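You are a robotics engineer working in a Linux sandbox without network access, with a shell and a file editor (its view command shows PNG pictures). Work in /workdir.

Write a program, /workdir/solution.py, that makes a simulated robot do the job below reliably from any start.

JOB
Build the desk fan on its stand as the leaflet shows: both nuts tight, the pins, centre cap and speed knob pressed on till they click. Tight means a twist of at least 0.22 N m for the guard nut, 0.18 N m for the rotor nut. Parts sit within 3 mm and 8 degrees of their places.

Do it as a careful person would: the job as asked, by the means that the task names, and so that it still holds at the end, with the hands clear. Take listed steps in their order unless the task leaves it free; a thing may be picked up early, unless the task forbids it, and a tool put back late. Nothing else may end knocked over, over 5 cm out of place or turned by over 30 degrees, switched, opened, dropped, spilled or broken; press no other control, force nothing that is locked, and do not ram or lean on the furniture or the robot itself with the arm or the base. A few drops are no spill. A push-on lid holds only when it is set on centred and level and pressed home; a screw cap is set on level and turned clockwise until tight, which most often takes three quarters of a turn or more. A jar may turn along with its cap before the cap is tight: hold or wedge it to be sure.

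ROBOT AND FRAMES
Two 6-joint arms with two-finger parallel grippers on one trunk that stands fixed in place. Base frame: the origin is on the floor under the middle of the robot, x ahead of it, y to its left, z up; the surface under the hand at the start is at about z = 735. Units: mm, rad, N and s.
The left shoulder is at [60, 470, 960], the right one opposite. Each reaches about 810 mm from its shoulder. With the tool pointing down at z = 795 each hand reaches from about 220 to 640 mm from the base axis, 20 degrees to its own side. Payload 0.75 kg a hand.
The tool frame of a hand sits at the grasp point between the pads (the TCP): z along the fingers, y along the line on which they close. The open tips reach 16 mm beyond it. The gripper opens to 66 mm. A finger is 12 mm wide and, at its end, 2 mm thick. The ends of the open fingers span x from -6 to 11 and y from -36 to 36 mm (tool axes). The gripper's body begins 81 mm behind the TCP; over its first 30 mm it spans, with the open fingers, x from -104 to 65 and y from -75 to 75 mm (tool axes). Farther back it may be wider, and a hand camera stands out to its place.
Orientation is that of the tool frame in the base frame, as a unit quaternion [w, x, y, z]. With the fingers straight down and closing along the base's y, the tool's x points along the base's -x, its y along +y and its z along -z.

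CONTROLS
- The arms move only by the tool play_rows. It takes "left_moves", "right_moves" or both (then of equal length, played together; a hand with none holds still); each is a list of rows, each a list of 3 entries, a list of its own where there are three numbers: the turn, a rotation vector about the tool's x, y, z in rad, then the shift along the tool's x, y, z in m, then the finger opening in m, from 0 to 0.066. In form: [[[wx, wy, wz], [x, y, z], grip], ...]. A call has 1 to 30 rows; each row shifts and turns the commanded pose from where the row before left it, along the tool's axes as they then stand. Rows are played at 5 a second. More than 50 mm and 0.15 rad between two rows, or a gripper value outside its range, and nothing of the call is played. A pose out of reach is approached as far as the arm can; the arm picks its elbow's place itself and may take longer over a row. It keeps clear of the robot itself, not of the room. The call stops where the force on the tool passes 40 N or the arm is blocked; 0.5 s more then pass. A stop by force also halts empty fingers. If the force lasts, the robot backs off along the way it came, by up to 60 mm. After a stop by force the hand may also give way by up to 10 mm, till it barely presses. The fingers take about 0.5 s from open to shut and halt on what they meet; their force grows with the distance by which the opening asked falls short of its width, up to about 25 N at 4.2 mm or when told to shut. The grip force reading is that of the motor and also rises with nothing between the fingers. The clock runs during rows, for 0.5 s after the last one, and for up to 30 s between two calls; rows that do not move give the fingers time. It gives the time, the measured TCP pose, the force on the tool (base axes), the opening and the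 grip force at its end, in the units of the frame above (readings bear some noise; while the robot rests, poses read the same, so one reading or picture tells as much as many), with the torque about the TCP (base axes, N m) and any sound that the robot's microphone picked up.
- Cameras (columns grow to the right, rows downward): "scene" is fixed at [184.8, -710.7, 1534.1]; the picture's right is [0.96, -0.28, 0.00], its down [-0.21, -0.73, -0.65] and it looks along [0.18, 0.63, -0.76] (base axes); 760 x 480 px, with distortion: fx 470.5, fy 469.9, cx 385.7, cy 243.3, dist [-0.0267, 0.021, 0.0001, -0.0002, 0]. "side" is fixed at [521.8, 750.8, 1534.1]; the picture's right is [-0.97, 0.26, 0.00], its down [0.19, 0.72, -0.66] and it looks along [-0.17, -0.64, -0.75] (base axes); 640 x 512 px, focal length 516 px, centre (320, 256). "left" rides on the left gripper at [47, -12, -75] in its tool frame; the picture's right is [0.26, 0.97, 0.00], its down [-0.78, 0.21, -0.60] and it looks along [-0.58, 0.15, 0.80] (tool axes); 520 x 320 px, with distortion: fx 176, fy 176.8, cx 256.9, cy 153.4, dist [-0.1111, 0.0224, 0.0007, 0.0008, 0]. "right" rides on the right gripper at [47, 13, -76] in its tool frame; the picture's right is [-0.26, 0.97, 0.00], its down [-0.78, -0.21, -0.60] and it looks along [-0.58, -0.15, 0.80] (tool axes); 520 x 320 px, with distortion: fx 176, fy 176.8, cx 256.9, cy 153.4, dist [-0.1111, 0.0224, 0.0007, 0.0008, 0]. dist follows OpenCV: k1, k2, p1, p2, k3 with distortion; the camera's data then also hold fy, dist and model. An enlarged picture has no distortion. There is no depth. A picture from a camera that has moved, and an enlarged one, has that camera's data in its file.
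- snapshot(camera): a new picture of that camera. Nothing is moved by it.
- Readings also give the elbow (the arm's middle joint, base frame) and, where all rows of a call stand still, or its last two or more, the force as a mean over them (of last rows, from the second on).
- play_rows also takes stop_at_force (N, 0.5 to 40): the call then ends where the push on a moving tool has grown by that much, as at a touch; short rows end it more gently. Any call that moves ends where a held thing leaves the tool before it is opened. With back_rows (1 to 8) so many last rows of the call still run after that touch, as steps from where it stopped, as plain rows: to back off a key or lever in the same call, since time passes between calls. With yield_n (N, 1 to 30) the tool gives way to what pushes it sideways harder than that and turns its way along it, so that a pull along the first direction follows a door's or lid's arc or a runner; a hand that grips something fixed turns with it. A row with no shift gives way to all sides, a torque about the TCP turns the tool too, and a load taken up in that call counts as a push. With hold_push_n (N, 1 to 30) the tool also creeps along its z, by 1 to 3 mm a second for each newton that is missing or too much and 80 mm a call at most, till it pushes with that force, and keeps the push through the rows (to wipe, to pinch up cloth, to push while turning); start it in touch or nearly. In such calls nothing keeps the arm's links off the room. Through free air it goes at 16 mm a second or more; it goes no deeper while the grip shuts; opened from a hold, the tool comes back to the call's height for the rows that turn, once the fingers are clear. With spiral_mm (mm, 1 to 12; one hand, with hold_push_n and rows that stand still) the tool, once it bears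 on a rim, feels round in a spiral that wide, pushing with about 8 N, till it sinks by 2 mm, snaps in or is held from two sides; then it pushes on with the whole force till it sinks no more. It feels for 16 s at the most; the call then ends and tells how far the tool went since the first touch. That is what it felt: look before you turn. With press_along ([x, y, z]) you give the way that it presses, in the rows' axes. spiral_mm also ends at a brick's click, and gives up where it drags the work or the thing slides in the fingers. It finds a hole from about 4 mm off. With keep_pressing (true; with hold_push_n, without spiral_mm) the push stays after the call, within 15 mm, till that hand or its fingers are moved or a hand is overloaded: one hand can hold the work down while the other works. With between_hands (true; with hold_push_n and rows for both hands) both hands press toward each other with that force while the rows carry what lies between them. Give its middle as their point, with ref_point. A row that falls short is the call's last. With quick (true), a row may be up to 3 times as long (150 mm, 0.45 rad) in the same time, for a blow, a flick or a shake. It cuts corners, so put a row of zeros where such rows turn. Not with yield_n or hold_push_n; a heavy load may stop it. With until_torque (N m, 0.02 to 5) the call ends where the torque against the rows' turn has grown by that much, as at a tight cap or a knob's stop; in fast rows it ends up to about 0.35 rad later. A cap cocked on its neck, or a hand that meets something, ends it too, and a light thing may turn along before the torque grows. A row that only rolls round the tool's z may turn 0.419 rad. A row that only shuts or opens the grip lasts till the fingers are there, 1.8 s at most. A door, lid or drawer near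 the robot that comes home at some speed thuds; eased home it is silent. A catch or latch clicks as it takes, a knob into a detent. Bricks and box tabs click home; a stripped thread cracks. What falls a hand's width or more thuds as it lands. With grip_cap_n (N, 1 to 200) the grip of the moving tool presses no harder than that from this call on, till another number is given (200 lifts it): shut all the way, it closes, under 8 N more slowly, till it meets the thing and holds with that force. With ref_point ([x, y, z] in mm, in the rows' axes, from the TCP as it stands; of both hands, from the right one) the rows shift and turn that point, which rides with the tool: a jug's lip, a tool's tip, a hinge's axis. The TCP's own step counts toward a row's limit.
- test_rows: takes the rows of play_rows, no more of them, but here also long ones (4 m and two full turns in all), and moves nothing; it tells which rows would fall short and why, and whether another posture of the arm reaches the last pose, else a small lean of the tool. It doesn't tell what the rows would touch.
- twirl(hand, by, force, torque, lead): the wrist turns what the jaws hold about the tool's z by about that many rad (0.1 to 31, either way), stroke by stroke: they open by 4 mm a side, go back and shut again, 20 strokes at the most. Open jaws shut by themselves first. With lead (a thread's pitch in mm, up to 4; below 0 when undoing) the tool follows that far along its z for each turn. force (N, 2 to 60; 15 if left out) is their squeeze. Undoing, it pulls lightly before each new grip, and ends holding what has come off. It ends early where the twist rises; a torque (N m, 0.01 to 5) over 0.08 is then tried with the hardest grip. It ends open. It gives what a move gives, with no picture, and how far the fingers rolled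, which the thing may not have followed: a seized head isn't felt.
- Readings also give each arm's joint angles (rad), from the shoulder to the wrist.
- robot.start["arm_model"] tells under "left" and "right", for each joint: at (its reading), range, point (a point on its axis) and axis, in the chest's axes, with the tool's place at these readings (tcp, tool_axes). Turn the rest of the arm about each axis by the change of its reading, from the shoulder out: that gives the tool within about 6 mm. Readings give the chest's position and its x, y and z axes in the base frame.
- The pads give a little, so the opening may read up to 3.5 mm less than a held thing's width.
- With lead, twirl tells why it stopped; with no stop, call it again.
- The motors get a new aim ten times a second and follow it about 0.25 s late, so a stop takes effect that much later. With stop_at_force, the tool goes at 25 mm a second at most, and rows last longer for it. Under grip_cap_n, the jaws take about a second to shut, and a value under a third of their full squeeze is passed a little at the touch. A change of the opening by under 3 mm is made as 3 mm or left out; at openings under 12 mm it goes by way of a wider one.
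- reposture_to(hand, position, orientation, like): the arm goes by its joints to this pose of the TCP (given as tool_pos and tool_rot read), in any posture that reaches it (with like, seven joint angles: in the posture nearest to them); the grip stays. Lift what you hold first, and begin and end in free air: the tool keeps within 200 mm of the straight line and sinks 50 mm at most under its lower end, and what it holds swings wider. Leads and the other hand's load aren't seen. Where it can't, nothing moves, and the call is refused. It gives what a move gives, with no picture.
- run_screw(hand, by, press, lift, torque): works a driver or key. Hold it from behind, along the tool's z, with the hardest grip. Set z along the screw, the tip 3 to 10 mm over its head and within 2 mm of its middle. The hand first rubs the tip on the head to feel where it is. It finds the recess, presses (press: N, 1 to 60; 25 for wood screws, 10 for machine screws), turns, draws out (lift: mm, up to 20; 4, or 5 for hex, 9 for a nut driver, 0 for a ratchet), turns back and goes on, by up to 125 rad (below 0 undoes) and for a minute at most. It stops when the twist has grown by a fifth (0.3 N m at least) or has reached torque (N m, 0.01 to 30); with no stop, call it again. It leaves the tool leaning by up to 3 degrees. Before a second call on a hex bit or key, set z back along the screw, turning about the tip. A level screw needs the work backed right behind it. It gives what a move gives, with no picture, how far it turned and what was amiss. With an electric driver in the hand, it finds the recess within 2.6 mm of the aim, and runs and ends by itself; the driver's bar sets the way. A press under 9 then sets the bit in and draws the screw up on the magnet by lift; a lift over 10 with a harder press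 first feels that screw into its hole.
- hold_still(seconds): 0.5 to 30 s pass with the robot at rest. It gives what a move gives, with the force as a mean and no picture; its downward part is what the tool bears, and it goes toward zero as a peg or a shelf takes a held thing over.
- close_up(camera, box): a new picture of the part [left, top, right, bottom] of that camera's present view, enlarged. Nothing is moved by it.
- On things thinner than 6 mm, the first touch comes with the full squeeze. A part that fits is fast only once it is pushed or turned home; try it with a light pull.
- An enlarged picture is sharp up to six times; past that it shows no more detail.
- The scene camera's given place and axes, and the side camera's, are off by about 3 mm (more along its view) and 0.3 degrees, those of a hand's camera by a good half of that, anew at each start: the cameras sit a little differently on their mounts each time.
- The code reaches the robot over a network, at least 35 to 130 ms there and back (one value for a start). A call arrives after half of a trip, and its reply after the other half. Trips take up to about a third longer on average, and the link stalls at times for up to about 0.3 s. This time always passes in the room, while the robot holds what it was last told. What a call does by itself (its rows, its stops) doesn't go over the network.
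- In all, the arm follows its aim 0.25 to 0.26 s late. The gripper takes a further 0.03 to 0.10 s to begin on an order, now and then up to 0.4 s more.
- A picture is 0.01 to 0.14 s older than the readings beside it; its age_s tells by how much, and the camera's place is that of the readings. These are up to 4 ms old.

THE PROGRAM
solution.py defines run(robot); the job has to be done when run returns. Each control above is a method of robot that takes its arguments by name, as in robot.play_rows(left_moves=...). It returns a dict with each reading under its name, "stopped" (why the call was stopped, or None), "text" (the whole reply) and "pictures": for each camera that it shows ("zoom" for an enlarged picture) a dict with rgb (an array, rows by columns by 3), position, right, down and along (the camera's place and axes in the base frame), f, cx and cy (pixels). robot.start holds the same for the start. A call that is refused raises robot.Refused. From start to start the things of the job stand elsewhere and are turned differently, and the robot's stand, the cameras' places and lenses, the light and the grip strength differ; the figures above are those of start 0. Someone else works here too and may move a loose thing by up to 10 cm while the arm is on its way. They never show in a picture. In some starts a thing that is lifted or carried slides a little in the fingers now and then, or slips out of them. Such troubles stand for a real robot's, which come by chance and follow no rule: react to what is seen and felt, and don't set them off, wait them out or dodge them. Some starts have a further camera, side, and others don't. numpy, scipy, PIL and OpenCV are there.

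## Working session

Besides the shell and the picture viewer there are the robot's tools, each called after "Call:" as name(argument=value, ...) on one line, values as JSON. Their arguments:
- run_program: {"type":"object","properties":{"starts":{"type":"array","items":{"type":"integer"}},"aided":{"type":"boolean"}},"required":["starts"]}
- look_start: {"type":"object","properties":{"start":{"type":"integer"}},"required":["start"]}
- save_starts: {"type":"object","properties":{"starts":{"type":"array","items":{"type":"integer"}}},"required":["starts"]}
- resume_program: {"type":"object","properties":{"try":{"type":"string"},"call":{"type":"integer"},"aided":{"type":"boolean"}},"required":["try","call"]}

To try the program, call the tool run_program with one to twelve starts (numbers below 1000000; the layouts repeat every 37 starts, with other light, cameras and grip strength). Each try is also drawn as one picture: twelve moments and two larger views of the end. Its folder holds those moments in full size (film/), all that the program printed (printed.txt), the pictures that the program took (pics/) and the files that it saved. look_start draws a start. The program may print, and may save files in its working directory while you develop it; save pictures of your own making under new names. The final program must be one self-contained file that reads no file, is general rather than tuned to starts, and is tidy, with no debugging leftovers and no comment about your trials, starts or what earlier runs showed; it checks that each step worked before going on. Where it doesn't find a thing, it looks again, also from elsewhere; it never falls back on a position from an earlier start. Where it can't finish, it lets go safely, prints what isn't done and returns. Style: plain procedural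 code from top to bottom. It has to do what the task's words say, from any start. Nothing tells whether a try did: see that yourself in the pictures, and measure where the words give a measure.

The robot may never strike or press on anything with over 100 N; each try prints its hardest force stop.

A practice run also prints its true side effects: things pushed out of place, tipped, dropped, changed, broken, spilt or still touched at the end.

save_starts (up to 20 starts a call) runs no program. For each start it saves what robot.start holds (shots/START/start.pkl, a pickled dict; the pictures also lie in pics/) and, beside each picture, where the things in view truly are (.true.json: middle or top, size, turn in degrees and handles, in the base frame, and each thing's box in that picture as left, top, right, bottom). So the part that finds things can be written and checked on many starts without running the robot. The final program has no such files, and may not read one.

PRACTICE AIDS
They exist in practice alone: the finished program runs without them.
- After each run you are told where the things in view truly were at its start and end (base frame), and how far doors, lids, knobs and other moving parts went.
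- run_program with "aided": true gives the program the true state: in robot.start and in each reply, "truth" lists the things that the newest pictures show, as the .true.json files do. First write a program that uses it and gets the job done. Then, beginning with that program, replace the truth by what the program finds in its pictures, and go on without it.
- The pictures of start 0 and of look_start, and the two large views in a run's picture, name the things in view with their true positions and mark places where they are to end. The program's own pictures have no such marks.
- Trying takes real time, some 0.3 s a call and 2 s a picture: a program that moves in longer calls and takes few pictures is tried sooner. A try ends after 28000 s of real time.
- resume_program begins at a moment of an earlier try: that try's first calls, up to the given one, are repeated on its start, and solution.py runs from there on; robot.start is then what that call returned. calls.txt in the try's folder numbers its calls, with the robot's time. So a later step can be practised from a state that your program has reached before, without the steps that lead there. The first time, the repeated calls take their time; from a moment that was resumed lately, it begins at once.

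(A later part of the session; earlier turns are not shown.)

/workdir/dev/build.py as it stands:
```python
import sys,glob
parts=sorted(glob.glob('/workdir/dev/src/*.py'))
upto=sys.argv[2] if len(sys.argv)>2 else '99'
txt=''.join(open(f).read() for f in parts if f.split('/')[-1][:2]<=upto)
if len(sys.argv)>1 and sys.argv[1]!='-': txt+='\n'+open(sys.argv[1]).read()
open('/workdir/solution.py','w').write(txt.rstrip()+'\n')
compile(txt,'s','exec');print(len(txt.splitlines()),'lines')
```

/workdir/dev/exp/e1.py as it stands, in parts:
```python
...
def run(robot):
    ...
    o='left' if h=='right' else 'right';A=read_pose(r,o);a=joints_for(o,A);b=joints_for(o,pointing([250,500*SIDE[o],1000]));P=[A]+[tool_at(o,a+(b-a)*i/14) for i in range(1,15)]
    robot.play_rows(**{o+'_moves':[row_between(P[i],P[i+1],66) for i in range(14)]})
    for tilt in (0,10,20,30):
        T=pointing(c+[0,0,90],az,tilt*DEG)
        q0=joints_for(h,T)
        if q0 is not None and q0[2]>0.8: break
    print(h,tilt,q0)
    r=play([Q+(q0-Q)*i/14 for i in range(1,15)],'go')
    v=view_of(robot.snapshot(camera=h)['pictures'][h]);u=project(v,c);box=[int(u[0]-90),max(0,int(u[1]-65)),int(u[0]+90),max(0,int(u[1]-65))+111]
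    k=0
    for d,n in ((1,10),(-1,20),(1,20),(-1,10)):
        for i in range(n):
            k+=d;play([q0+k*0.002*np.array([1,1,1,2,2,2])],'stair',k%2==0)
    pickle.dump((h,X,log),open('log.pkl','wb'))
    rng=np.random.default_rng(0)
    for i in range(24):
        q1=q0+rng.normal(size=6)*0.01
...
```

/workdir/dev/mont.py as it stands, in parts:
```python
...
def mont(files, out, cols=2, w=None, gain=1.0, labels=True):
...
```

Call:
run_program(starts=[301,315,331,349,366,378,394,407,425,447,473,494], aided=false)

```text
start 301: the program ran to its end; ended at 1495 s after 1619 calls; force stops 0; side effects: none; picture: runs/056_start301/film.png
truly, at the start (base frame, mm): fan stand middle [463.0, 79.0, 818.0], turned -89.0 degrees; rear guard middle [539.0, 296.0, 757.0], turned -178.0 degrees; brass spacer middle [512.0, 511.0, 740.0], turned 9.0 degrees; rotor hub middle [310.0, 401.0, 744.0], turned 155.0 degrees; fan blade middle [325.0, -45.0, 748.0], turned 80.0 degrees; fan blade middle [604.0, -52.0, 748.0], turned -14.0 degrees; fan blade middle [292.0, -176.0, 748.0], turned -85.0 degrees; fan blade middle [514.0, -346.0, 748.0], turned -74.0 degrees; hub cover middle [270.0, 230.0, 742.0], turned 150.0 degrees; front guard middle [535.0, -190.0, 768.0], turned -90.0 degrees; guard nut middle [305.0, 102.0, 741.0], turned -175.0 degrees; rotor nut middle [385.0, 225.0, 745.0], turned 25.0 degrees; guard pin middle [383.0, -144.0, 742.0], turned 20.0 degrees; guard pin middle [347.0, -259.0, 742.0], turned -177.0 degrees; guard pin middle [290.0, -248.0, 742.0], turned -139.0 degrees; guard pin middle [414.0, -42.0, 742.0], turned -26.0 degrees
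truly, at the end (base frame, mm): fan stand middle [330.0, -8.0, 818.0], turned 15.0 degrees; rear guard middle [320.0, 25.0, 852.0], turned 106.0 degrees; brass spacer middle [321.0, 26.0, 851.0], turned -76.0 degrees; rotor hub middle [320.0, 25.0, 865.0], turned -169.0 degrees; fan blade middle [366.0, 31.0, 873.0], turned 13.0 degrees; fan blade middle [316.0, 71.0, 873.0], turned 101.0 degrees; fan blade middle [275.0, 22.0, 873.0], turned -170.0 degrees; fan blade middle [324.0, -20.0, 873.0], turned -79.0 degrees; hub cover middle [321.0, 26.0, 881.0], turned 92.0 degrees; front guard middle [321.0, 26.0, 904.0], turned -74.0 degrees; guard nut middle [320.0, 25.0, 839.0], turned -173.0 degrees; rotor nut middle [320.0, 25.0, 899.0], turned 1.0 degrees; guard pin middle [408.0, -23.0, 881.0], turned -60.0 degrees; guard pin middle [233.0, 74.0, 880.0], turned -147.0 degrees; guard pin middle [272.0, -62.0, 880.0], turned -110.0 degrees; guard pin middle [369.0, 113.0, 880.0], turned 48.0 degrees
The fan is built.

start 315: the program ran to its end; ended at 1308 s after 1310 calls; force stops 0; side effects: none; picture: runs/056_start315/film.png
truly, at the start (base frame, mm): fan stand middle [594.0, 84.0, 818.0], turned 91.0 degrees; rear guard middle [602.0, 326.0, 757.0], turned -99.0 degrees; brass spacer middle [419.0, 34.0, 740.0], turned 114.0 degrees; rotor hub middle [439.0, 113.0, 744.0], turned 39.0 degrees; fan blade middle [297.0, -126.0, 748.0], turned -49.0 degrees; fan blade middle [327.0, -21.0, 748.0], turned 93.0 degrees; fan blade middle [287.0, 156.0, 748.0], turned -75.0 degrees; fan blade middle [403.0, -181.0, 748.0], turned 148.0 degrees; hub cover middle [302.0, 322.0, 742.0], turned 79.0 degrees; front guard middle [565.0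, -123.0, 768.0], turned -102.0 degrees; guard nut middle [419.0, 344.0, 741.0], turned -118.0 degrees; rotor nut middle [416.0, 549.0, 745.0], turned -173.0 degrees; guard pin middle [420.0, -79.0, 742.0], turned -134.0 degrees; guard pin middle [298.0, -240.0, 742.0], turned -56.0 degrees; guard pin middle [584.0, -261.0, 742.0], turned 0.0 degrees; guard pin middle [349.0, -342.0, 742.0], turned 137.0 degrees
truly, at the end (base frame, mm): fan stand middle [276.0, 22.0, 817.0], turned 113.0 degrees; rear guard middle [409.0, -21.0, 771.0], turned -176.0 degrees; brass spacer middle [351.0, 211.0, 740.0], turned 106.0 degrees; rotor hub middle [450.0, 437.0, 744.0], turned 68.0 degrees; fan blade middle [327.0, -140.0, 748.0], turned 71.0 degrees; fan blade middle [505.0, -265.0, 748.0], turned 33.0 degrees; fan blade middle [497.0, 137.0, 748.0], turned -45.0 degrees; fan blade middle [403.0, -181.0, 748.0], turned 148.0 degrees; hub cover middle [302.0, 322.0, 742.0], turned 79.0 degrees; front guard middle [569.0, -126.0, 768.0], turned -101.0 degrees; guard nut middle [419.0, 344.0, 741.0], turned -118.0 degrees; rotor nut middle [416.0, 549.0, 745.0], turned -173.0 degrees; guard pin middle [424.0, -77.0, 741.0], turned -41.0 degrees; guard pin middle [298.0, -240.0, 742.0], turned -56.0 degrees; guard pin middle [584.0, -261.0, 742.0], turned 0.0 degrees; guard pin middle [349.0, -342.0, 742.0], turned 137.0 degrees
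Stopped because could not find the rear guard. Not done: rear guard, guard nut, spacer, hub, blade 1, blade 2, blade 3, blade 4, cover, rotor nut, front guard, pin 1, pin 2, pin 3, pin 4, cap.

start 331: the program ran to its end; ended at 1678 s after 1830 calls; force stops 0; side effects: none; picture: runs/056_start331/film.png
truly, at the start (base frame, mm): fan stand middle [479.0, 20.0, 818.0], turned -99.0 degrees; rear guard middle [587.0, 224.0, 757.0], turned -99.0 degrees; brass spacer middle [454.0, 255.0, 740.0], turned -39.0 degrees; rotor hub middle [291.0, 126.0, 744.0], turned -85.0 degrees; fan blade middle [307.0, -128.0, 748.0], turned 147.0 degrees; fan blade middle [392.0, -134.0, 748.0], turned -87.0 degrees; fan blade middle [311.0, -9.0, 748.0], turned 47.0 degrees; fan blade middle [384.0, -276.0, 748.0], turned -85.0 degrees; hub cover middle [354.0, 474.0, 742.0], turned 102.0 degrees; front guard middle [559.0, -218.0, 768.0], turned 134.0 degrees; guard nut middle [383.0, 193.0, 741.0], turned -165.0 degrees; rotor nut middle [491.0, 419.0, 745.0], turned 6.0 degrees; guard pin middle [426.0, -444.0, 742.0], turned -132.0 degrees; guard pin middle [315.0, -270.0, 742.0], turned -127.0 degrees; guard pin middle [309.0, -321.0, 742.0], turned -89.0 degrees; guard pin middle [491.0, -383.0, 742.0], turned -31.0 degrees
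truly, at the end (base frame, mm): fan stand middle [358.0, 133.0, 818.0], turned 34.0 degrees; rear guard middle [339.0, 162.0, 852.0], turned -146.0 degrees; brass spacer middle [338.0, 162.0, 851.0], turned 86.0 degrees; rotor hub middle [338.0, 162.0, 865.0], turned -60.0 degrees; fan blade middle [319.0, 204.0, 873.0], turned 120.0 degrees; fan blade middle [296.0, 143.0, 873.0], turned -151.0 degrees; fan blade middle [379.0, 181.0, 873.0], turned 32.0 degrees; fan blade middle [358.0, 120.0, 873.0], turned -58.0 degrees; hub cover middle [339.0, 162.0, 881.0], turned 149.0 degrees; front guard middle [340.0, 161.0, 904.0], turned -146.0 degrees; guard nut middle [338.0, 162.0, 839.0], turned -120.0 degrees; rotor nut middle [338.0, 162.0, 899.0], turned -35.0 degrees; guard pin middle [358.0, 260.0, 880.0], turned 29.0 degrees; guard pin middle [437.0, 143.0, 880.0], turned 9.0 degrees; guard pin middle [321.0, 63.0, 880.0], turned -68.0 degrees; guard pin middle [241.0, 180.0, 880.0], turned 177.0 degrees
The fan is built.

start 349: the program ran to its end; ended at 1769 s after 1853 calls; force stops 0; side effects: none; picture: runs/056_start349/film.png
truly, at the start (base frame, mm): fan stand middle [445.0, 36.0, 818.0], turned -92.0 degrees; rear guard middle [480.0, 280.0, 757.0], turned -90.0 degrees; brass spacer middle [315.0, 165.0, 740.0], turned 81.0 degrees; rotor hub middle [308.0, 248.0, 744.0], turned 84.0 degrees; fan blade middle [276.0, -83.0, 748.0], turned -122.0 degrees; fan blade middle [279.0, 9.0, 748.0], turned 70.0 degrees; fan blade middle [278.0, -226.0, 748.0], turned -78.0 degrees; fan blade middle [347.0, -224.0, 748.0], turned -95.0 degrees; hub cover middle [295.0, 342.0, 742.0], turned 40.0 degrees; front guard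 middle [531.0, -163.0, 768.0], turned -4.0 degrees; guard nut middle [308.0, 516.0, 741.0], turned 28.0 degrees; rotor nut middle [232.0, 169.0, 745.0], turned -76.0 degrees; guard pin middle [432.0, -293.0, 742.0], turned -134.0 degrees; guard pin middle [372.0, -111.0, 742.0], turned -18.0 degrees; guard pin middle [480.0, -350.0, 742.0], turned -17.0 degrees; guard pin middle [379.0, -67.0, 742.0], turned 161.0 degrees
truly, at the end (base frame, mm): fan stand middle [324.0, -2.0, 818.0], turned 114.0 degrees; rear guard middle [293.0, -16.0, 852.0], turned -154.0 degrees; brass spacer middle [293.0, -16.0, 851.0], turned 136.0 degrees; rotor hub middle [292.0, -16.0, 865.0], turned 110.0 degrees; fan blade middle [248.0, -28.0, 873.0], turned -160.0 degrees; fan blade middle [281.0, 28.0, 873.0], turned 110.0 degrees; fan blade middle [304.0, -61.0, 873.0], turned -69.0 degrees; fan blade middle [337.0, -5.0, 873.0], turned 20.0 degrees; hub cover middle [293.0, -17.0, 881.0], turned 100.0 degrees; front guard middle [292.0, -16.0, 904.0], turned 26.0 degrees; guard nut middle [292.0, -16.0, 839.0], turned -60.0 degrees; rotor nut middle [292.0, -16.0, 899.0], turned 14.0 degrees; guard pin middle [387.0, -50.0, 880.0], turned -34.0 degrees; guard pin middle [259.0, -111.0, 880.0], turned -74.0 degrees; guard pin middle [198.0, 17.0, 880.0], turned -170.0 degrees; guard pin middle [326.0, 78.0, 880.0], turned 49.0 degrees
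The fan is built.

start 366: the program ran to its end; ended at 1527 s after 1675 calls; force stops 0; side effects: none; picture: runs/056_start366/film.png
truly, at the start (base frame, mm): fan stand middle [563.0, -73.0, 818.0], turned 101.0 degrees; rear guard middle [590.0, 148.0, 757.0], turned 179.0 degrees; brass spacer middle [318.0, -83.0, 740.0], turned 117.0 degrees; rotor hub middle [285.0, 247.0, 744.0], turned 33.0 degrees; fan blade middle [304.0, -161.0, 748.0], turned -45.0 degrees; fan blade middle [393.0, -188.0, 748.0], turned -81.0 degrees; fan blade middle [305.0, -289.0, 748.0], turned -108.0 degrees; fan blade middle [425.0, -325.0, 748.0], turned -120.0 degrees; hub cover middle [433.0, 93.0, 742.0], turned -39.0 degrees; front guard middle [572.0, -276.0, 768.0], turned -88.0 degrees; guard nut middle [402.0, -20.0, 741.0], turned -117.0 degrees; rotor nut middle [298.0, 27.0, 745.0], turned -45.0 degrees; guard pin middle [572.0, -410.0, 742.0], turned -25.0 degrees; guard pin middle [274.0, -362.0, 742.0], turned 68.0 degrees; guard pin middle [328.0, -392.0, 742.0], turned -163.0 degrees; guard pin middle [365.0, -477.0, 742.0], turned 139.0 degrees
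truly, at the end (base frame, mm): fan stand middle [363.0, -96.0, 818.0], turned -170.0 degrees; rear guard middle [369.0, -130.0, 852.0], turned 100.0 degrees; brass spacer middle [368.0, -131.0, 851.0], turned 49.0 degrees; rotor hub middle [369.0, -131.0, 865.0], turned 96.0 degrees; fan blade middle [370.0, -177.0, 873.0], turned -82.0 degrees; fan blade middle [370.0, -85.0, 873.0], turned 94.0 degrees; fan blade middle [323.0, -130.0, 873.0], turned -174.0 degrees; fan blade middle [414.0, -130.0, 873.0], turned 7.0 degrees; hub cover middle [369.0, -131.0, 881.0], turned -44.0 degrees; front guard middle [370.0, -130.0, 904.0], turned -80.0 degrees; guard nut middle [369.0, -131.0, 839.0], turned -120.0 degrees; rotor nut middle [369.0, -131.0, 899.0], turned -72.0 degrees; guard pin middle [427.0, -48.0, 880.0], turned 94.0 degrees; guard pin middle [312.0, -212.0, 880.0], turned -115.0 degrees; guard pin middle [287.0, -72.0, 880.0], turned 168.0 degrees; guard pin middle [451.0, -187.0, 880.0], turned -67.0 degrees
The fan is built.

start 378: the program ran to its end; ended at 1422 s after 1717 calls; force stops 0; side effects: none; picture: runs/056_start378/film.png
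truly, at the start (base frame, mm): fan stand middle [601.0, 117.0, 818.0], turned 82.0 degrees; rear guard middle [611.0, 362.0, 757.0], turned -179.0 degrees; brass spacer middle [491.0, 425.0, 740.0], turned -102.0 degrees; rotor hub middle [418.0, 283.0, 744.0], turned -119.0 degrees; fan blade middle [319.0, -33.0, 748.0], turned 82.0 degrees; fan blade middle [609.0, -68.0, 748.0], turned 32.0 degrees; fan blade middle [392.0, -243.0, 748.0], turned -126.0 degrees; fan blade middle [408.0, -90.0, 748.0], turned -160.0 degrees; hub cover middle [364.0, 469.0, 742.0], turned -10.0 degrees; front guard middle [631.0, -227.0, 768.0], turned -87.0 degrees; guard nut middle [434.0, 176.0, 741.0], turned -67.0 degrees; rotor nut middle [338.0, 148.0, 745.0], turned 122.0 degrees; guard pin middle [478.0, -443.0, 742.0], turned -161.0 degrees; guard pin middle [489.0, -246.0, 742.0], turned 147.0 degrees; guard pin middle [323.0, -112.0, 742.0], turned 91.0 degrees; guard pin middle [394.0, -330.0, 742.0], turned 59.0 degrees
truly, at the end (base frame, mm): fan stand middle [423.0, 121.0, 818.0], turned 74.0 degrees; rear guard middle [389.0, 130.0, 852.0], turned 165.0 degrees; brass spacer middle [390.0, 131.0, 851.0], turned -130.0 degrees; rotor hub middle [390.0, 131.0, 865.0], turned -110.0 degrees; fan blade middle [410.0, 172.0, 873.0], turned 70.0 degrees; fan blade middle [348.0, 150.0, 873.0], turned 161.0 degrees; fan blade middle [431.0, 111.0, 873.0], turned -19.0 degrees; fan blade middle [370.0, 89.0, 873.0], turned -110.0 degrees; hub cover middle [390.0, 131.0, 881.0], turned -70.0 degrees; front guard middle [390.0, 131.0, 904.0], turned -15.0 degrees; guard nut middle [390.0, 131.0, 839.0], turned -61.0 degrees; rotor nut middle [390.0, 131.0, 899.0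], turned 84.0 degrees; guard pin middle [303.0, 81.0, 880.0], turned -135.0 degrees; guard pin middle [476.0, 180.0, 880.0], turned 31.0 degrees; guard pin middle [340.0, 217.0, 880.0], turned 117.0 degrees; guard pin middle [439.0, 44.0, 881.0], turned -88.0 degrees
The fan is built.

start 394: the program ran to its end; ended at 1629 s after 1717 calls; force stops 0; side effects: none; picture: runs/056_start394/film.png
truly, at the start (base frame, mm): fan stand middle [544.0, 22.0, 818.0], turned -107.0 degrees; rear guard middle [564.0, 256.0, 757.0], turned 169.0 degrees; brass spacer middle [384.0, -55.0, 740.0], turned 178.0 degrees; rotor hub middle [576.0, 489.0, 744.0], turned 92.0 degrees; fan blade middle [335.0, 96.0, 748.0], turned 172.0 degrees; fan blade middle [354.0, 17.0, 748.0], turned 62.0 degrees; fan blade middle [310.0, -202.0, 748.0], turned -105.0 degrees; fan blade middle [402.0, -167.0, 748.0], turned -78.0 degrees; hub cover middle [312.0, 306.0, 742.0], turned 72.0 degrees; front guard middle [603.0, -221.0, 768.0], turned 4.0 degrees; guard nut middle [380.0, 189.0, 741.0], turned -117.0 degrees; rotor nut middle [383.0, 339.0, 745.0], turned 81.0 degrees; guard pin middle [515.0, -359.0, 742.0], turned -16.0 degrees; guard pin middle [283.0, -48.0, 742.0], turned -32.0 degrees; guard pin middle [336.0, -279.0, 742.0], turned -124.0 degrees; guard pin middle [342.0, -127.0, 742.0], turned -118.0 degrees
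truly, at the end (base frame, mm): fan stand middle [348.0, 18.0, 818.0], turned 102.0 degrees; rear guard middle [315.0, 11.0, 852.0], turned 102.0 degrees; brass spacer middle [314.0, 10.0, 851.0], turned -102.0 degrees; rotor hub middle [314.0, 11.0, 865.0], turned 8.0 degrees; fan blade middle [312.0, 57.0, 873.0], turned 98.0 degrees; fan blade middle [360.0, 11.0, 873.0], turned 6.0 degrees; fan blade middle [268.0, 8.0, 873.0], turned -170.0 degrees; fan blade middle [316.0, -35.0, 873.0], turned -82.0 degrees; hub cover middle [314.0, 10.0, 881.0], turned 137.0 degrees; front guard middle [314.0, 12.0, 904.0], turned 12.0 degrees; guard nut middle [314.0, 11.0, 839.0], turned 149.0 degrees; rotor nut middle [314.0, 11.0, 899.0], turned 27.0 degrees; guard pin middle [399.0, -43.0, 881.0], turned -48.0 degrees; guard pin middle [231.0, 65.0, 880.0], turned -149.0 degrees; guard pin middle [260.0, -73.0, 880.0], turned -84.0 degrees; guard pin middle [369.0, 95.0, 881.0], turned 108.0 degrees
The fan is built.

start 407: the program ran to its end; ended at 1463 s after 1597 calls; force stops 0; side effects: none; picture: runs/056_start407/film.png
truly, at the start (base frame, mm): fan stand middle [450.0, 24.0, 818.0], turned -94.0 degrees; rear guard middle [512.0, 266.0, 757.0], turned -5.0 degrees; brass spacer middle [333.0, 172.0, 740.0], turned -119.0 degrees; rotor hub middle [255.0, 195.0, 744.0], turned -121.0 degrees; fan blade middle [299.0, -197.0, 748.0], turned 170.0 degrees; fan blade middle [242.0, -32.0, 748.0], turned 174.0 degrees; fan blade middle [267.0, -298.0, 748.0], turned 94.0 degrees; fan blade middle [345.0, -300.0, 748.0], turned -135.0 degrees; hub cover middle [338.0, 239.0, 742.0], turned 80.0 degrees; front guard middle [502.0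, -241.0, 768.0], turned 81.0 degrees; guard nut middle [271.0, 80.0, 741.0], turned -67.0 degrees; rotor nut middle [402.0, 477.0, 745.0], turned -87.0 degrees; guard pin middle [356.0, -121.0, 742.0], turned -12.0 degrees; guard pin middle [294.0, -439.0, 742.0], turned -80.0 degrees; guard pin middle [222.0, -367.0, 742.0], turned -114.0 degrees; guard pin middle [453.0, -434.0, 742.0], turned -142.0 degrees
truly, at the end (base frame, mm): fan stand middle [329.0, 26.0, 818.0], turned -173.0 degrees; rear guard middle [333.0, -9.0, 852.0], turned -83.0 degrees; brass spacer middle [333.0, -9.0, 851.0], turned -67.0 degrees; rotor hub middle [333.0, -9.0, 865.0], turned -86.0 degrees; fan blade middle [333.0, 37.0, 873.0], turned 95.0 degrees; fan blade middle [287.0, -9.0, 873.0], turned -175.0 degrees; fan blade middle [379.0, -10.0, 873.0], turned 6.0 degrees; fan blade middle [332.0, -55.0, 873.0], turned -84.0 degrees; hub cover middle [333.0, -10.0, 881.0], turned -36.0 degrees; front guard middle [332.0, -9.0, 904.0], turned 97.0 degrees; guard nut middle [333.0, -9.0, 839.0], turned -97.0 degrees; rotor nut middle [333.0, -9.0, 899.0], turned -167.0 degrees; guard pin middle [254.0, 52.0, 881.0], turned -136.0 degrees; guard pin middle [394.0, 70.0, 880.0], turned 22.0 degrees; guard pin middle [412.0, -71.0, 880.0], turned -65.0 degrees; guard pin middle [271.0, -88.0, 880.0], turned -164.0 degrees
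The fan is built.

start 425: the program ran to its end; ended at 1456 s after 1705 calls; force stops 0; side effects: none; picture: runs/056_start425/film.png
truly, at the start (base frame, mm): fan stand middle [586.0, 30.0, 818.0], turned -5.0 degrees; rear guard middle [552.0, 413.0, 757.0], turned 114.0 degrees; brass spacer middle [277.0, 318.0, 740.0], turned -82.0 degrees; rotor hub middle [369.0, 289.0, 744.0], turned 65.0 degrees; fan blade middle [377.0, 15.0, 748.0], turned -176.0 degrees; fan blade middle [392.0, 104.0, 748.0], turned 99.0 degrees; fan blade middle [457.0, -3.0, 748.0], turned 68.0 degrees; fan blade middle [336.0, -97.0, 748.0], turned 24.0 degrees; hub cover middle [360.0, 382.0, 742.0], turned 135.0 degrees; front guard middle [565.0, -277.0, 768.0], turned 82.0 degrees; guard nut middle [254.0, 182.0, 741.0], turned 127.0 degrees; rotor nut middle [357.0, 488.0, 745.0], turned 177.0 degrees; guard pin middle [432.0, -261.0, 742.0], turned 95.0 degrees; guard pin middle [517.0, -114.0, 742.0], turned -74.0 degrees; guard pin middle [380.0, -373.0, 742.0], turned -127.0 degrees; guard pin middle [305.0, -236.0, 742.0], turned -46.0 degrees
truly, at the end (base frame, mm): fan stand middle [388.0, 64.0, 818.0], turned -16.0 degrees; rear guard middle [398.0, 97.0, 852.0], turned 74.0 degrees; brass spacer middle [398.0, 97.0, 851.0], turned 26.0 degrees; rotor hub middle [398.0, 97.0, 865.0], turned -21.0 degrees; fan blade middle [439.0, 76.0, 873.0], turned -21.0 degrees; fan blade middle [357.0, 118.0, 873.0], turned 158.0 degrees; fan blade middle [377.0, 57.0, 873.0], turned -112.0 degrees; fan blade middle [419.0, 138.0, 873.0], turned 69.0 degrees; hub cover middle [398.0, 98.0, 881.0], turned 90.0 degrees; front guard middle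 [398.0, 97.0, 904.0], turned 74.0 degrees; guard nut middle [398.0, 97.0, 839.0], turned -70.0 degrees; rotor nut middle [398.0, 97.0, 899.0], turned 65.0 degrees; guard pin middle [350.0, 185.0, 880.0], turned 96.0 degrees; guard pin middle [310.0, 49.0, 880.0], turned -179.0 degrees; guard pin middle [486.0, 145.0, 880.0], turned 46.0 degrees; guard pin middle [446.0, 9.0, 880.0], turned -79.0 degrees
The fan is built.

start 447: the program ran to its end; ended at 3729 s after 4054 calls; force stops 0; side effects: none; picture: runs/056_start447/film.png
truly, at the start (base frame, mm): fan stand middle [552.0, 16.0, 818.0], turned -102.0 degrees; rear guard middle [588.0, 244.0, 757.0], turned -90.0 degrees; brass spacer middle [493.0, -114.0, 740.0], turned -95.0 degrees; rotor hub middle [307.0, 154.0, 744.0], turned 88.0 degrees; fan blade middle [327.0, 16.0, 748.0], turned -17.0 degrees; fan blade middle [336.0, -99.0, 748.0], turned 9.0 degrees; fan blade middle [263.0, -195.0, 748.0], turned 88.0 degrees; fan blade middle [383.0, -226.0, 748.0], turned 41.0 degrees; hub cover middle [341.0, 327.0, 742.0], turned -105.0 degrees; front guard middle [552.0, -277.0, 768.0], turned -3.0 degrees; guard nut middle [394.0, 98.0, 741.0], turned -178.0 degrees; rotor nut middle [389.0, 224.0, 745.0], turned 58.0 degrees; guard pin middle [409.0, -301.0, 742.0], turned -111.0 degrees; guard pin middle [508.0, -436.0, 742.0], turned 148.0 degrees; guard pin middle [268.0, -311.0, 742.0], turned -7.0 degrees; guard pin middle [294.0, -275.0, 742.0], turned -80.0 degrees
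truly, at the end (base frame, mm): fan stand middle [351.0, -63.0, 818.0], turned -98.0 degrees; rear guard middle [387.0, -69.0, 852.0], turned -97.0 degrees; brass spacer middle [386.0, -68.0, 851.0], turned -46.0 degrees; rotor hub middle [386.0, -68.0, 865.0], turned 78.0 degrees; fan blade middle [430.0, -82.0, 873.0], turned -12.0 degrees; fan blade middle [399.0, -24.0, 873.0], turned 80.0 degrees; fan blade middle [373.0, -112.0, 873.0], turned -101.0 degrees; fan blade middle [342.0, -55.0, 873.0], turned 170.0 degrees; hub cover middle [386.0, -68.0, 881.0], turned -76.0 degrees; front guard middle [387.0, -69.0, 904.0], turned -7.0 degrees; guard nut middle [386.0, -68.0, 839.0], turned -137.0 degrees; rotor nut middle [386.0, -68.0, 899.0], turned 86.0 degrees; guard pin middle [308.0, -130.0, 880.0], turned -112.0 degrees; guard pin middle [326.0, 10.0, 881.0], turned 166.0 degrees; guard pin middle [410.0, -125.0, 840.0], turned -169.0 degrees; guard pin middle [448.0, -148.0, 880.0], turned -71.0 degrees
Stopped because could not find the pin 4. Not done: pin 4, cap.

start 473: the program ran to its end; ended at 1537 s after 1713 calls; force stops 0; side effects: none; picture: runs/056_start473/film.png
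truly, at the start (base frame, mm): fan stand middle [512.0, -34.0, 818.0], turned 84.0 degrees; rear guard middle [575.0, 318.0, 757.0], turned 104.0 degrees; brass spacer middle [348.0, 73.0, 740.0], turned -172.0 degrees; rotor hub middle [338.0, 300.0, 744.0], turned -171.0 degrees; fan blade middle [312.0, 4.0, 748.0], turned -13.0 degrees; fan blade middle [502.0, 154.0, 748.0], turned 152.0 degrees; fan blade middle [336.0, -100.0, 748.0], turned -175.0 degrees; fan blade middle [427.0, -173.0, 748.0], turned -138.0 degrees; hub cover middle [389.0, 179.0, 742.0], turned -34.0 degrees; front guard middle [635.0, -313.0, 768.0], turned 161.0 degrees; guard nut middle [328.0, 389.0, 741.0], turned 166.0 degrees; rotor nut middle [413.0, 327.0, 745.0], turned 6.0 degrees; guard pin middle [319.0, -198.0, 742.0], turned -123.0 degrees; guard pin middle [321.0, -242.0, 742.0], turned -164.0 degrees; guard pin middle [483.0, -316.0, 742.0], turned 39.0 degrees; guard pin middle [284.0, -293.0, 742.0], turned 164.0 degrees
truly, at the end (base frame, mm): fan stand middle [357.0, -33.0, 818.0], turned 80.0 degrees; rear guard middle [323.0, -26.0, 852.0], turned -11.0 degrees; brass spacer middle [323.0, -27.0, 851.0], turned 113.0 degrees; rotor hub middle [323.0, -26.0, 865.0], turned 168.0 degrees; fan blade middle [336.0, 17.0, 873.0], turned 78.0 degrees; fan blade middle [309.0, -70.0, 873.0], turned -101.0 degrees; fan blade middle [366.0, -41.0, 873.0], turned -12.0 degrees; fan blade middle [279.0, -13.0, 873.0], turned 169.0 degrees; hub cover middle [324.0, -27.0, 881.0], turned 160.0 degrees; front guard middle [323.0, -26.0, 904.0], turned 169.0 degrees; guard nut middle [323.0, -27.0, 839.0], turned 35.0 degrees; rotor nut middle [323.0, -27.0, 899.0],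 turned -169.0 degrees; guard pin middle [406.0, 29.0, 880.0], turned 61.0 degrees; guard pin middle [378.0, -110.0, 880.0], turned -85.0 degrees; guard pin middle [267.0, 57.0, 881.0], turned -155.0 degrees; guard pin middle [239.0, -82.0, 880.0], turned -145.0 degrees
The fan is built.

start 494: the program ran to its end; ended at 1458 s after 1581 calls; force stops 0; side effects: none; picture: runs/056_start494/film.png
truly, at the start (base frame, mm): fan stand middle [358.0, 96.0, 818.0], turned 87.0 degrees; rear guard middle [538.0, 321.0, 757.0], turned -102.0 degrees; brass spacer middle [498.0, -29.0, 740.0], turned -123.0 degrees; rotor hub middle [345.0, 282.0, 744.0], turned -91.0 degrees; fan blade middle [342.0, -193.0, 748.0], turned 2.0 degrees; fan blade middle [626.0, 114.0, 748.0], turned -40.0 degrees; fan blade middle [623.0, 26.0, 748.0], turned -11.0 degrees; fan blade middle [535.0, 103.0, 748.0], turned 125.0 degrees; hub cover middle [499.0, 492.0, 742.0], turned 29.0 degrees; front guard middle [528.0, -160.0, 768.0], turned -93.0 degrees; guard nut middle [362.0, 497.0, 741.0], turned -154.0 degrees; rotor nut middle [282.0, 585.0, 745.0], turned 39.0 degrees; guard pin middle [338.0, -75.0, 742.0], turned -160.0 degrees; guard pin middle [281.0, -96.0, 742.0], turned 105.0 degrees; guard pin middle [400.0, -19.0, 742.0], turned 93.0 degrees; guard pin middle [558.0, -335.0, 742.0], turned 126.0 degrees
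truly, at the end (base frame, mm): fan stand middle [349.0, 98.0, 818.0], turned 77.0 degrees; rear guard middle [315.0, 106.0, 852.0], turned 169.0 degrees; brass spacer middle [315.0, 106.0, 851.0], turned -100.0 degrees; rotor hub middle [315.0, 106.0, 865.0], turned 163.0 degrees; fan blade middle [298.0, 63.0, 873.0], turned -105.0 degrees; fan blade middle [272.0, 123.0, 873.0], turned 165.0 degrees; fan blade middle [357.0, 88.0, 873.0], turned -17.0 degrees; fan blade middle [332.0, 148.0, 873.0], turned 75.0 degrees; hub cover middle [314.0, 106.0, 881.0], turned -39.0 degrees; front guard middle [315.0, 105.0, 904.0], turned -101.0 degrees; guard nut middle [315.0, 106.0, 839.0], turned 141.0 degrees; rotor nut middle [315.0, 106.0, 899.0], turned -55.0 degrees; guard pin middle [370.0, 22.0, 880.0], turned -54.0 degrees; guard pin middle [398.0, 161.0, 880.0], turned 47.0 degrees; guard pin middle [232.0, 50.0, 880.0], turned -157.0 degrees; guard pin middle [260.0, 189.0, 880.0], turned 107.0 degrees
The fan is built.
```

```bash
cd /workdir; cp solution.py dev/solution_056.py; ls runs/056_start315 runs/056_start315/film; ls runs/056_start315/pics | wc -l; head -5 runs/056_start315/calls.txt; cat dev/V; cat dev/x.sh; cat exp/base.py 2>/dev/null || cat dev/exp/base.py
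```

```text
runs/056_start315:
calls.txt
film
film.png
pics
printed.txt
solution.py

runs/056_start315/film:
00_0s.png
01_37s.png
02_88s.png
03_134s.png
04_188s.png
05_302s.png
06_423s.png
07_656s.png
08_770s.png
09_903s.png
10_1123s.png
11_1308s.png
1826
1 0.1 s close_up
2 0.3 s close_up
3 3.4 s play_rows
4 6.5 s play_rows
5 6.6 s close_up
#!/bin/bash
# V start cols width n...  montage of v pictures of the newest run
d=$(/workdir/dev/L $1 $RUN); c=$2; w=$3; shift 3; f=""; for n in "$@"; do f="$f $d/v$(printf %03d $((10#$n))).jpg"; done
python /workdir/dev/mont.py /workdir/view/a.png $c $w 1.0 $f
cd /workdir/dev; cat exp/base.py "$@" > exp/cur.py; python build.py exp/cur.py
import gzip, pickle, traceback, os, time
np.set_printoptions(precision=2,suppress=True,linewidth=200)
DEV=SimpleNamespace(n=0,log=open('log.txt','w'),data=[],t=0.0,calls=0,hand=None,real=time.time())
def say(*a):
    print('%6.1f c%d'%(DEV.t,DEV.calls),*a,file=DEV.log,flush=True)
def drawn(view, items, screen=None, text=None):
    im=view['rgb'][:,:,::-1].astype(np.float32);im=np.ascontiguousarray(np.clip(im*np.clip(110/im.mean(),1,2.5),0,255).astype(np.uint8))
    for k,(shape,X) in enumerate(items):
        m=sample(shape,X,view,screen,5.0,900)
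        if not len(m['w']): continue
        uv,n,J=imaged(m,X,view);off,cl=nearest_edges(view,uv,n,2.5)
        for p,ok in zip(uv,(cl>0.5)&(abs(off)<1.3)):
            cv2.circle(im,tuple(int(v) for v in np.round(p*16)),12,(0,255,0) if ok else (0,0,255),-1,cv2.LINE_AA,4)
    if text: cv2.putText(im,text,(3,14),0,0.5,(0,255,255),1)
    return im
def seen(name,view,shape,found,screen,good,X):
    DEV.n+=1;g=gap(X,found['pose'])
    txt='%03d %s %s m%.2f n%d s%.0f %s'%(DEV.n,view['camera'],name,found['match'],found['count'],found['surprise'],'' if good else 'BAD')
    say('  see',txt,g[:3].round(1),(g[3:]/DEG).round(1))
    cv2.imwrite('v%03d.jpg'%DEV.n,drawn(view,[(shape,found['pose'])],screen,txt),[1,85])
    if view['camera'] in HANDS: DEV.data.append(dict(n=DEV.n,name=name,cam=view['camera'],q=ARMS[view['camera']]['q'].copy(),rel=inv(view['pose'])@found['pose'],R=view['pose'][:3,:3],info=found['info'],good=good,parent=NODES[name]['parent'],match=found['match']))
def photo(camera,p,size=30,text=''):
    v=zoom(camera,np.array([p],float),size)
    if v is not None:
        DEV.n+=1;cv2.imwrite('v%03d.jpg'%DEV.n,drawn(v,[],None,'%03d %s'%(DEV.n,text)),[1,85]);say('  photo',DEV.n,camera,text)
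class Spy:
    def __init__(s,r): s.r=r;s.start=r.start;s.Refused=r.Refused
    def __getattr__(s,k):
        def f(**kw):
            r=getattr(s.r,k)(**kw);DEV.calls+=1
            if 'time' in r:
                DEV.t=r['time']
                extra=[l for l in r['text'].split('\n') if not l.startswith(('stop','time:','left_','right_','chest','left joints allow','right joints allow'))]
                if extra or r.get('stopped'): say('  <',k,r.get('stopped'),extra)
            return r
        return f
KIND={'fan stand':'stand','brass spacer':'spacer','rotor hub':'hub','fan blade':'blade','hub cover':'cover','guard pin':'pin'}
def true_pose(t):
    k=KIND.get(t['name'],t['name']);X=upright(*t['centre'][:2],735,t['yaw']*DEG)
    if k=='stand': X=X@upright(0,35)
    if k=='blade': X=X@upright(-29,0)
    if k=='pin': X=X@frame((0,0,6.45),rot((0,PI/2,0)))
    return k,X
def from_truth(truth):
    n={}
    for t in truth:
        k,X=true_pose(t);n[k]=n.get(k,0)+1
        add_node(k+(' %d'%n[k] if k in('blade','pin') else ''),None,X,spread((2,2,0.1),(0.05,0.05,0.01 if k in ROUND and k!='pin' else 3)),kind=k)
job_run=run
def main(robot): job_run(robot)
def run(robot):
    try: main(Spy(robot))
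    except Exception: print(traceback.format_exc().strip().split("\n")[-1][:150]);say(traceback.format_exc())
    say('end; real',round(time.time()-DEV.real))
    pickle.dump((DEV.data,NODES,JOB.cov,ARMS,CAMERAS and {k:{a:b for a,b in v.items() if a in('pose','f','dist','centre','size')} for k,v in CAMERAS.items()}),open('state.pkl','wb'))
def checkpoint(tag):
    cams={k:{a:b for a,b in v.items() if a in('pose','f','dist','centre','size')} for k,v in CAMERAS.items()}
    job={k:v for k,v in vars(JOB).items() if k!='robot'}
    with gzip.open('ck_%s.pkl.gz'%tag.replace(' ','_'),'wb') as f: pickle.dump((NODES,ARMS,cams,job,DEV.calls,DEV.t),f)
    say('CHECKPOINT',tag,'real',round(time.time()-DEV.real))
def restore(robot,path):
    n,a,c,job,DEV.calls,DEV.t=pickle.load(gzip.open(path));NODES.update(n);ARMS.update(a);CAMERAS.update(c);vars(JOB).update(job);JOB.robot=robot
def azimuth(hand,p): return np.arctan2(*(np.array(p)-SHOULDER[hand])[1::-1])
def state(h,tag=''):
    a=ARMS[h];say(tag,'tip',apply(where(h),TIP).round(1),'w',a['width'],'F',a['force'],'pre',gap(tool_at(h,a['q']),tool_at(h,a['aim']-SAG))[:3].round(1))
def rel(name,other='stand'):
    g=inv(where(other))@where(name);return '%s rel %s %s'%(name,g[:3,3],(rotvec(g)/DEG).round(1))
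```

View /workdir/runs/056_start315/film.png

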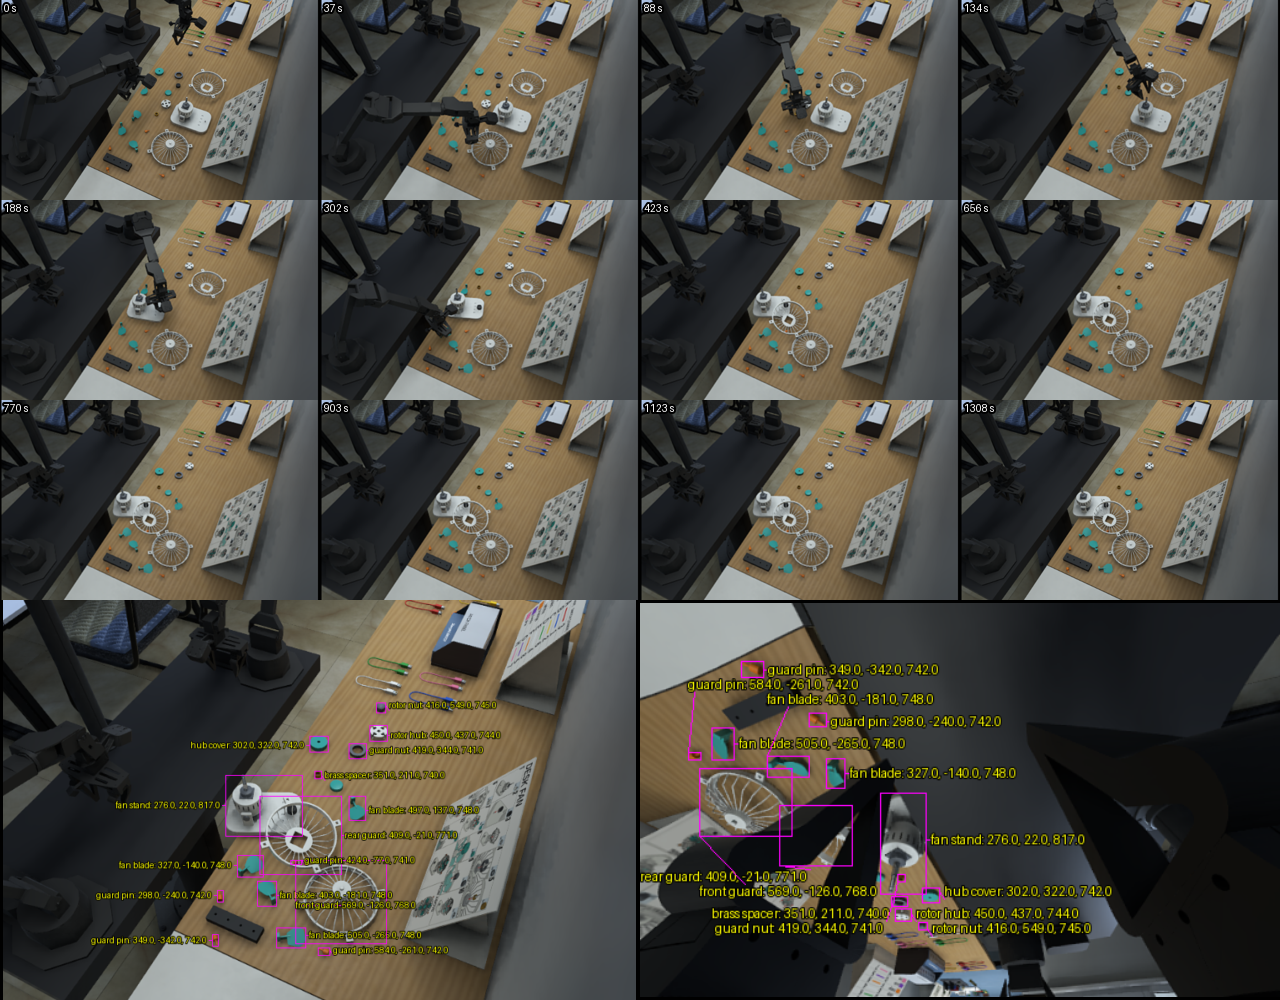

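```bash
cd /workdir/runs/056_start315; awk '$2>300 && $2<430' calls.txt | awk '{printf "%s:%s:%s ", $1,$2,substr($4,1,5)}' | fold -w 220; echo; ls pics | head -8; ls pics | grep png | wc -l; cat pics/$(ls pics | grep json | sed -n 200p); cat /workdir/dev/mont.py
```

```text
293:300.6:play_ 294:302.0:play_ 295:303.0:play_ 296:304.4:play_ 297:305.6:play_ 298:305.7:close 299:309.2:play_ 300:311.6:play_ 301:311.8:close 302:313.3:play_ 303:313.4:close 304:314.7:play_ 305:316.3:play_ 306:317.9:pl
ay_ 307:318.1:close 308:320.4:play_ 309:320.5:close 310:322.0:play_ 311:323.6:play_ 312:325.0:play_ 313:326.4:play_ 314:327.6:play_ 315:327.7:close 316:334.2:play_ 317:334.3:close 318:335.9:play_ 319:336.0:close 320:337.
3:play_ 321:338.1:play_ 322:338.9:play_ 323:340.5:play_ 324:342.1:play_ 325:342.2:close 326:346.6:play_ 327:346.7:close 328:347.0:close 329:347.6:close 330:348.0:close 331:348.3:close 332:348.7:close 333:349.0:close 334:
351.4:play_ 335:351.5:close 336:353.1:play_ 337:354.3:play_ 338:356.1:play_ 339:357.1:play_ 340:358.5:play_ 341:359.9:play_ 342:360.9:play_ 343:362.3:play_ 344:365.1:play_ 345:365.2:close 346:365.8:close 347:366.3:close 
348:366.6:close 349:367.0:close 350:367.2:close 351:367.4:close 352:367.7:close 353:368.0:close 354:368.4:close 355:368.6:close 356:368.9:close 357:369.2:close 358:369.4:close 359:369.7:close 360:369.9:close 361:370.1:cl
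ose 362:370.4:close 363:370.6:close 364:370.9:close 365:370.9:close 366:371.1:close 367:371.2:close 368:371.3:close 369:371.4:close 370:371.5:close 371:371.6:close 372:371.7:close 373:371.8:close 374:378.9:play_ 375:378.
9:close 376:379.3:close 377:379.5:close 378:380.6:play_ 379:382.0:play_ 380:383.2:play_ 381:384.4:play_ 382:385.9:play_ 383:389.1:play_ 384:389.2:close 385:389.8:close 386:390.3:close 387:390.6:close 388:390.9:close 389:
391.2:close 390:391.5:close 391:391.8:close 392:392.0:close 393:392.3:close 394:392.6:close 395:392.8:close 396:393.1:close 397:393.3:close 398:393.6:close 399:393.8:close 400:394.0:close 401:394.1:close 402:394.2:close 
403:394.4:close 404:394.5:close 405:394.6:close 406:394.7:close 407:394.8:close 408:394.9:close 409:395.0:close 410:396.2:close 411:396.3:close 412:396.4:close 413:396.5:close 414:396.6:close 415:396.7:close 416:396.8:cl
ose 417:396.9:close 418:397.0:close 419:397.1:close 420:400.4:play_ 421:400.5:close 422:400.6:close 423:400.8:close 424:400.9:close 425:401.0:close 426:401.1:close 427:404.0:play_ 428:406.2:play_ 429:406.3:close 430:406.
4:close 431:406.5:close 432:406.6:close 433:409.4:play_ 434:412.2:play_ 435:412.3:close 436:412.4:close 437:412.5:close 438:412.6:close 439:412.7:close 440:412.8:close 441:416.3:play_ 442:419.3:play_ 443:419.4:close 444:
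419.6:close 445:419.7:close 446:419.8:close 447:419.9:close 448:423.5:play_ 449:426.3:play_ 450:426.4:close 451:426.5:close 452:426.6:close 453:426.7:close 454:426.8:close 
000_left.json
000_left.png
000_right.json
000_right.png
000_scene.json
000_scene.png
000_side.json
000_side.png
913
{"position": [257.3, 178.9, 1070.2], "right": [0.6881, 0.7224, 0.0687], "down": [0.5549, -0.5847, 0.5918], "along": [0.4676, -0.3691, -0.8032], "f": 309.5, "cx": -10.9, "cy": 209.3, "age_s": 0.03}import cv2, sys, numpy as np
def mont(files, out, cols=2, w=None, gain=1.0, labels=True):
    ims=[cv2.imread(f) if isinstance(f,str) else f for f in files]
    if w: ims=[cv2.resize(i,(w,int(i.shape[0]*w/i.shape[1])),interpolation=cv2.INTER_AREA if w<i.shape[1] else cv2.INTER_CUBIC) for i in ims]
    H=max(i.shape[0] for i in ims);W=max(i.shape[1] for i in ims)
    rows=(len(ims)+cols-1)//cols
    o=np.zeros((rows*H,cols*W,3),np.uint8)
    for k,i in enumerate(ims):
        i=np.clip(i*gain,0,255).astype(np.uint8)
        if labels and isinstance(files[k],str) and files[k][-3:]!='jpg':
            cv2.putText(i,'/'.join(files[k].split('/')[-3::2])[:-4],(3,12),0,0.42,(0,255,255),1)
        o[k//cols*H:k//cols*H+i.shape[0],k%cols*W:k%cols*W+i.shape[1]]=i
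    cv2.imwrite(out,o)
if __name__=='__main__':
    mont(sys.argv[5:],sys.argv[1],int(sys.argv[2]),int(sys.argv[3]) or None,float(sys.argv[4]))
```

```bash
cd /workdir; cat > dev/P <<'EOF'
#!/usr/bin/env python
# P rundir cols width call call ... : montage of the program's pictures taken at these calls (ranges a-b allowed)
import sys,glob,cv2,numpy as np
sys.path.insert(0,'/workdir/dev');from mont import mont
d='/workdir/runs/'+sys.argv[1];calls=[l.split() for l in open(d+'/calls.txt')]
cu=[c for c in calls if c[3] in('close_up','snapshot')]
pics=[p for p in sorted(glob.glob(d+'/pics/*.png'),key=lambda p:int(p.split('/')[-1].split('_')[0])) if 'zoom' in p]
want=set()
for a in sys.argv[4:]:
    x=a.split('-');want|=set(range(int(x[0]),int(x[-1])+1))
ims=[]
for c,p in zip(cu,pics):
    if int(c[0]) in want:
        im=cv2.imread(p).astype(np.float32);im=np.ascontiguousarray(np.clip(im*np.clip(110/im.mean(),1,2.5),0,255).astype(np.uint8))
        im=cv2.resize(im,(520,int(520*im.shape[0]/im.shape[1])))[:330];cv2.putText(im,'c%s %ss'%(c[0],c[1]),(3,20),0,0.7,(0,255,255),2);ims.append(im)
print(len(cu),len(pics),len(ims))
mont(ims,'/workdir/view/a.png',int(sys.argv[2]),int(sys.argv[3]))
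EOF
chmod +x dev/P; ls runs/056_start315/pics | sed -n 9,14p; dev/P 056_start315 4 380 315-345 375-377
```

```text
001_zoom.json
001_zoom.png
002_zoom.json
002_zoom.png
006_zoom.json
006_zoom.png
909 909 16
```

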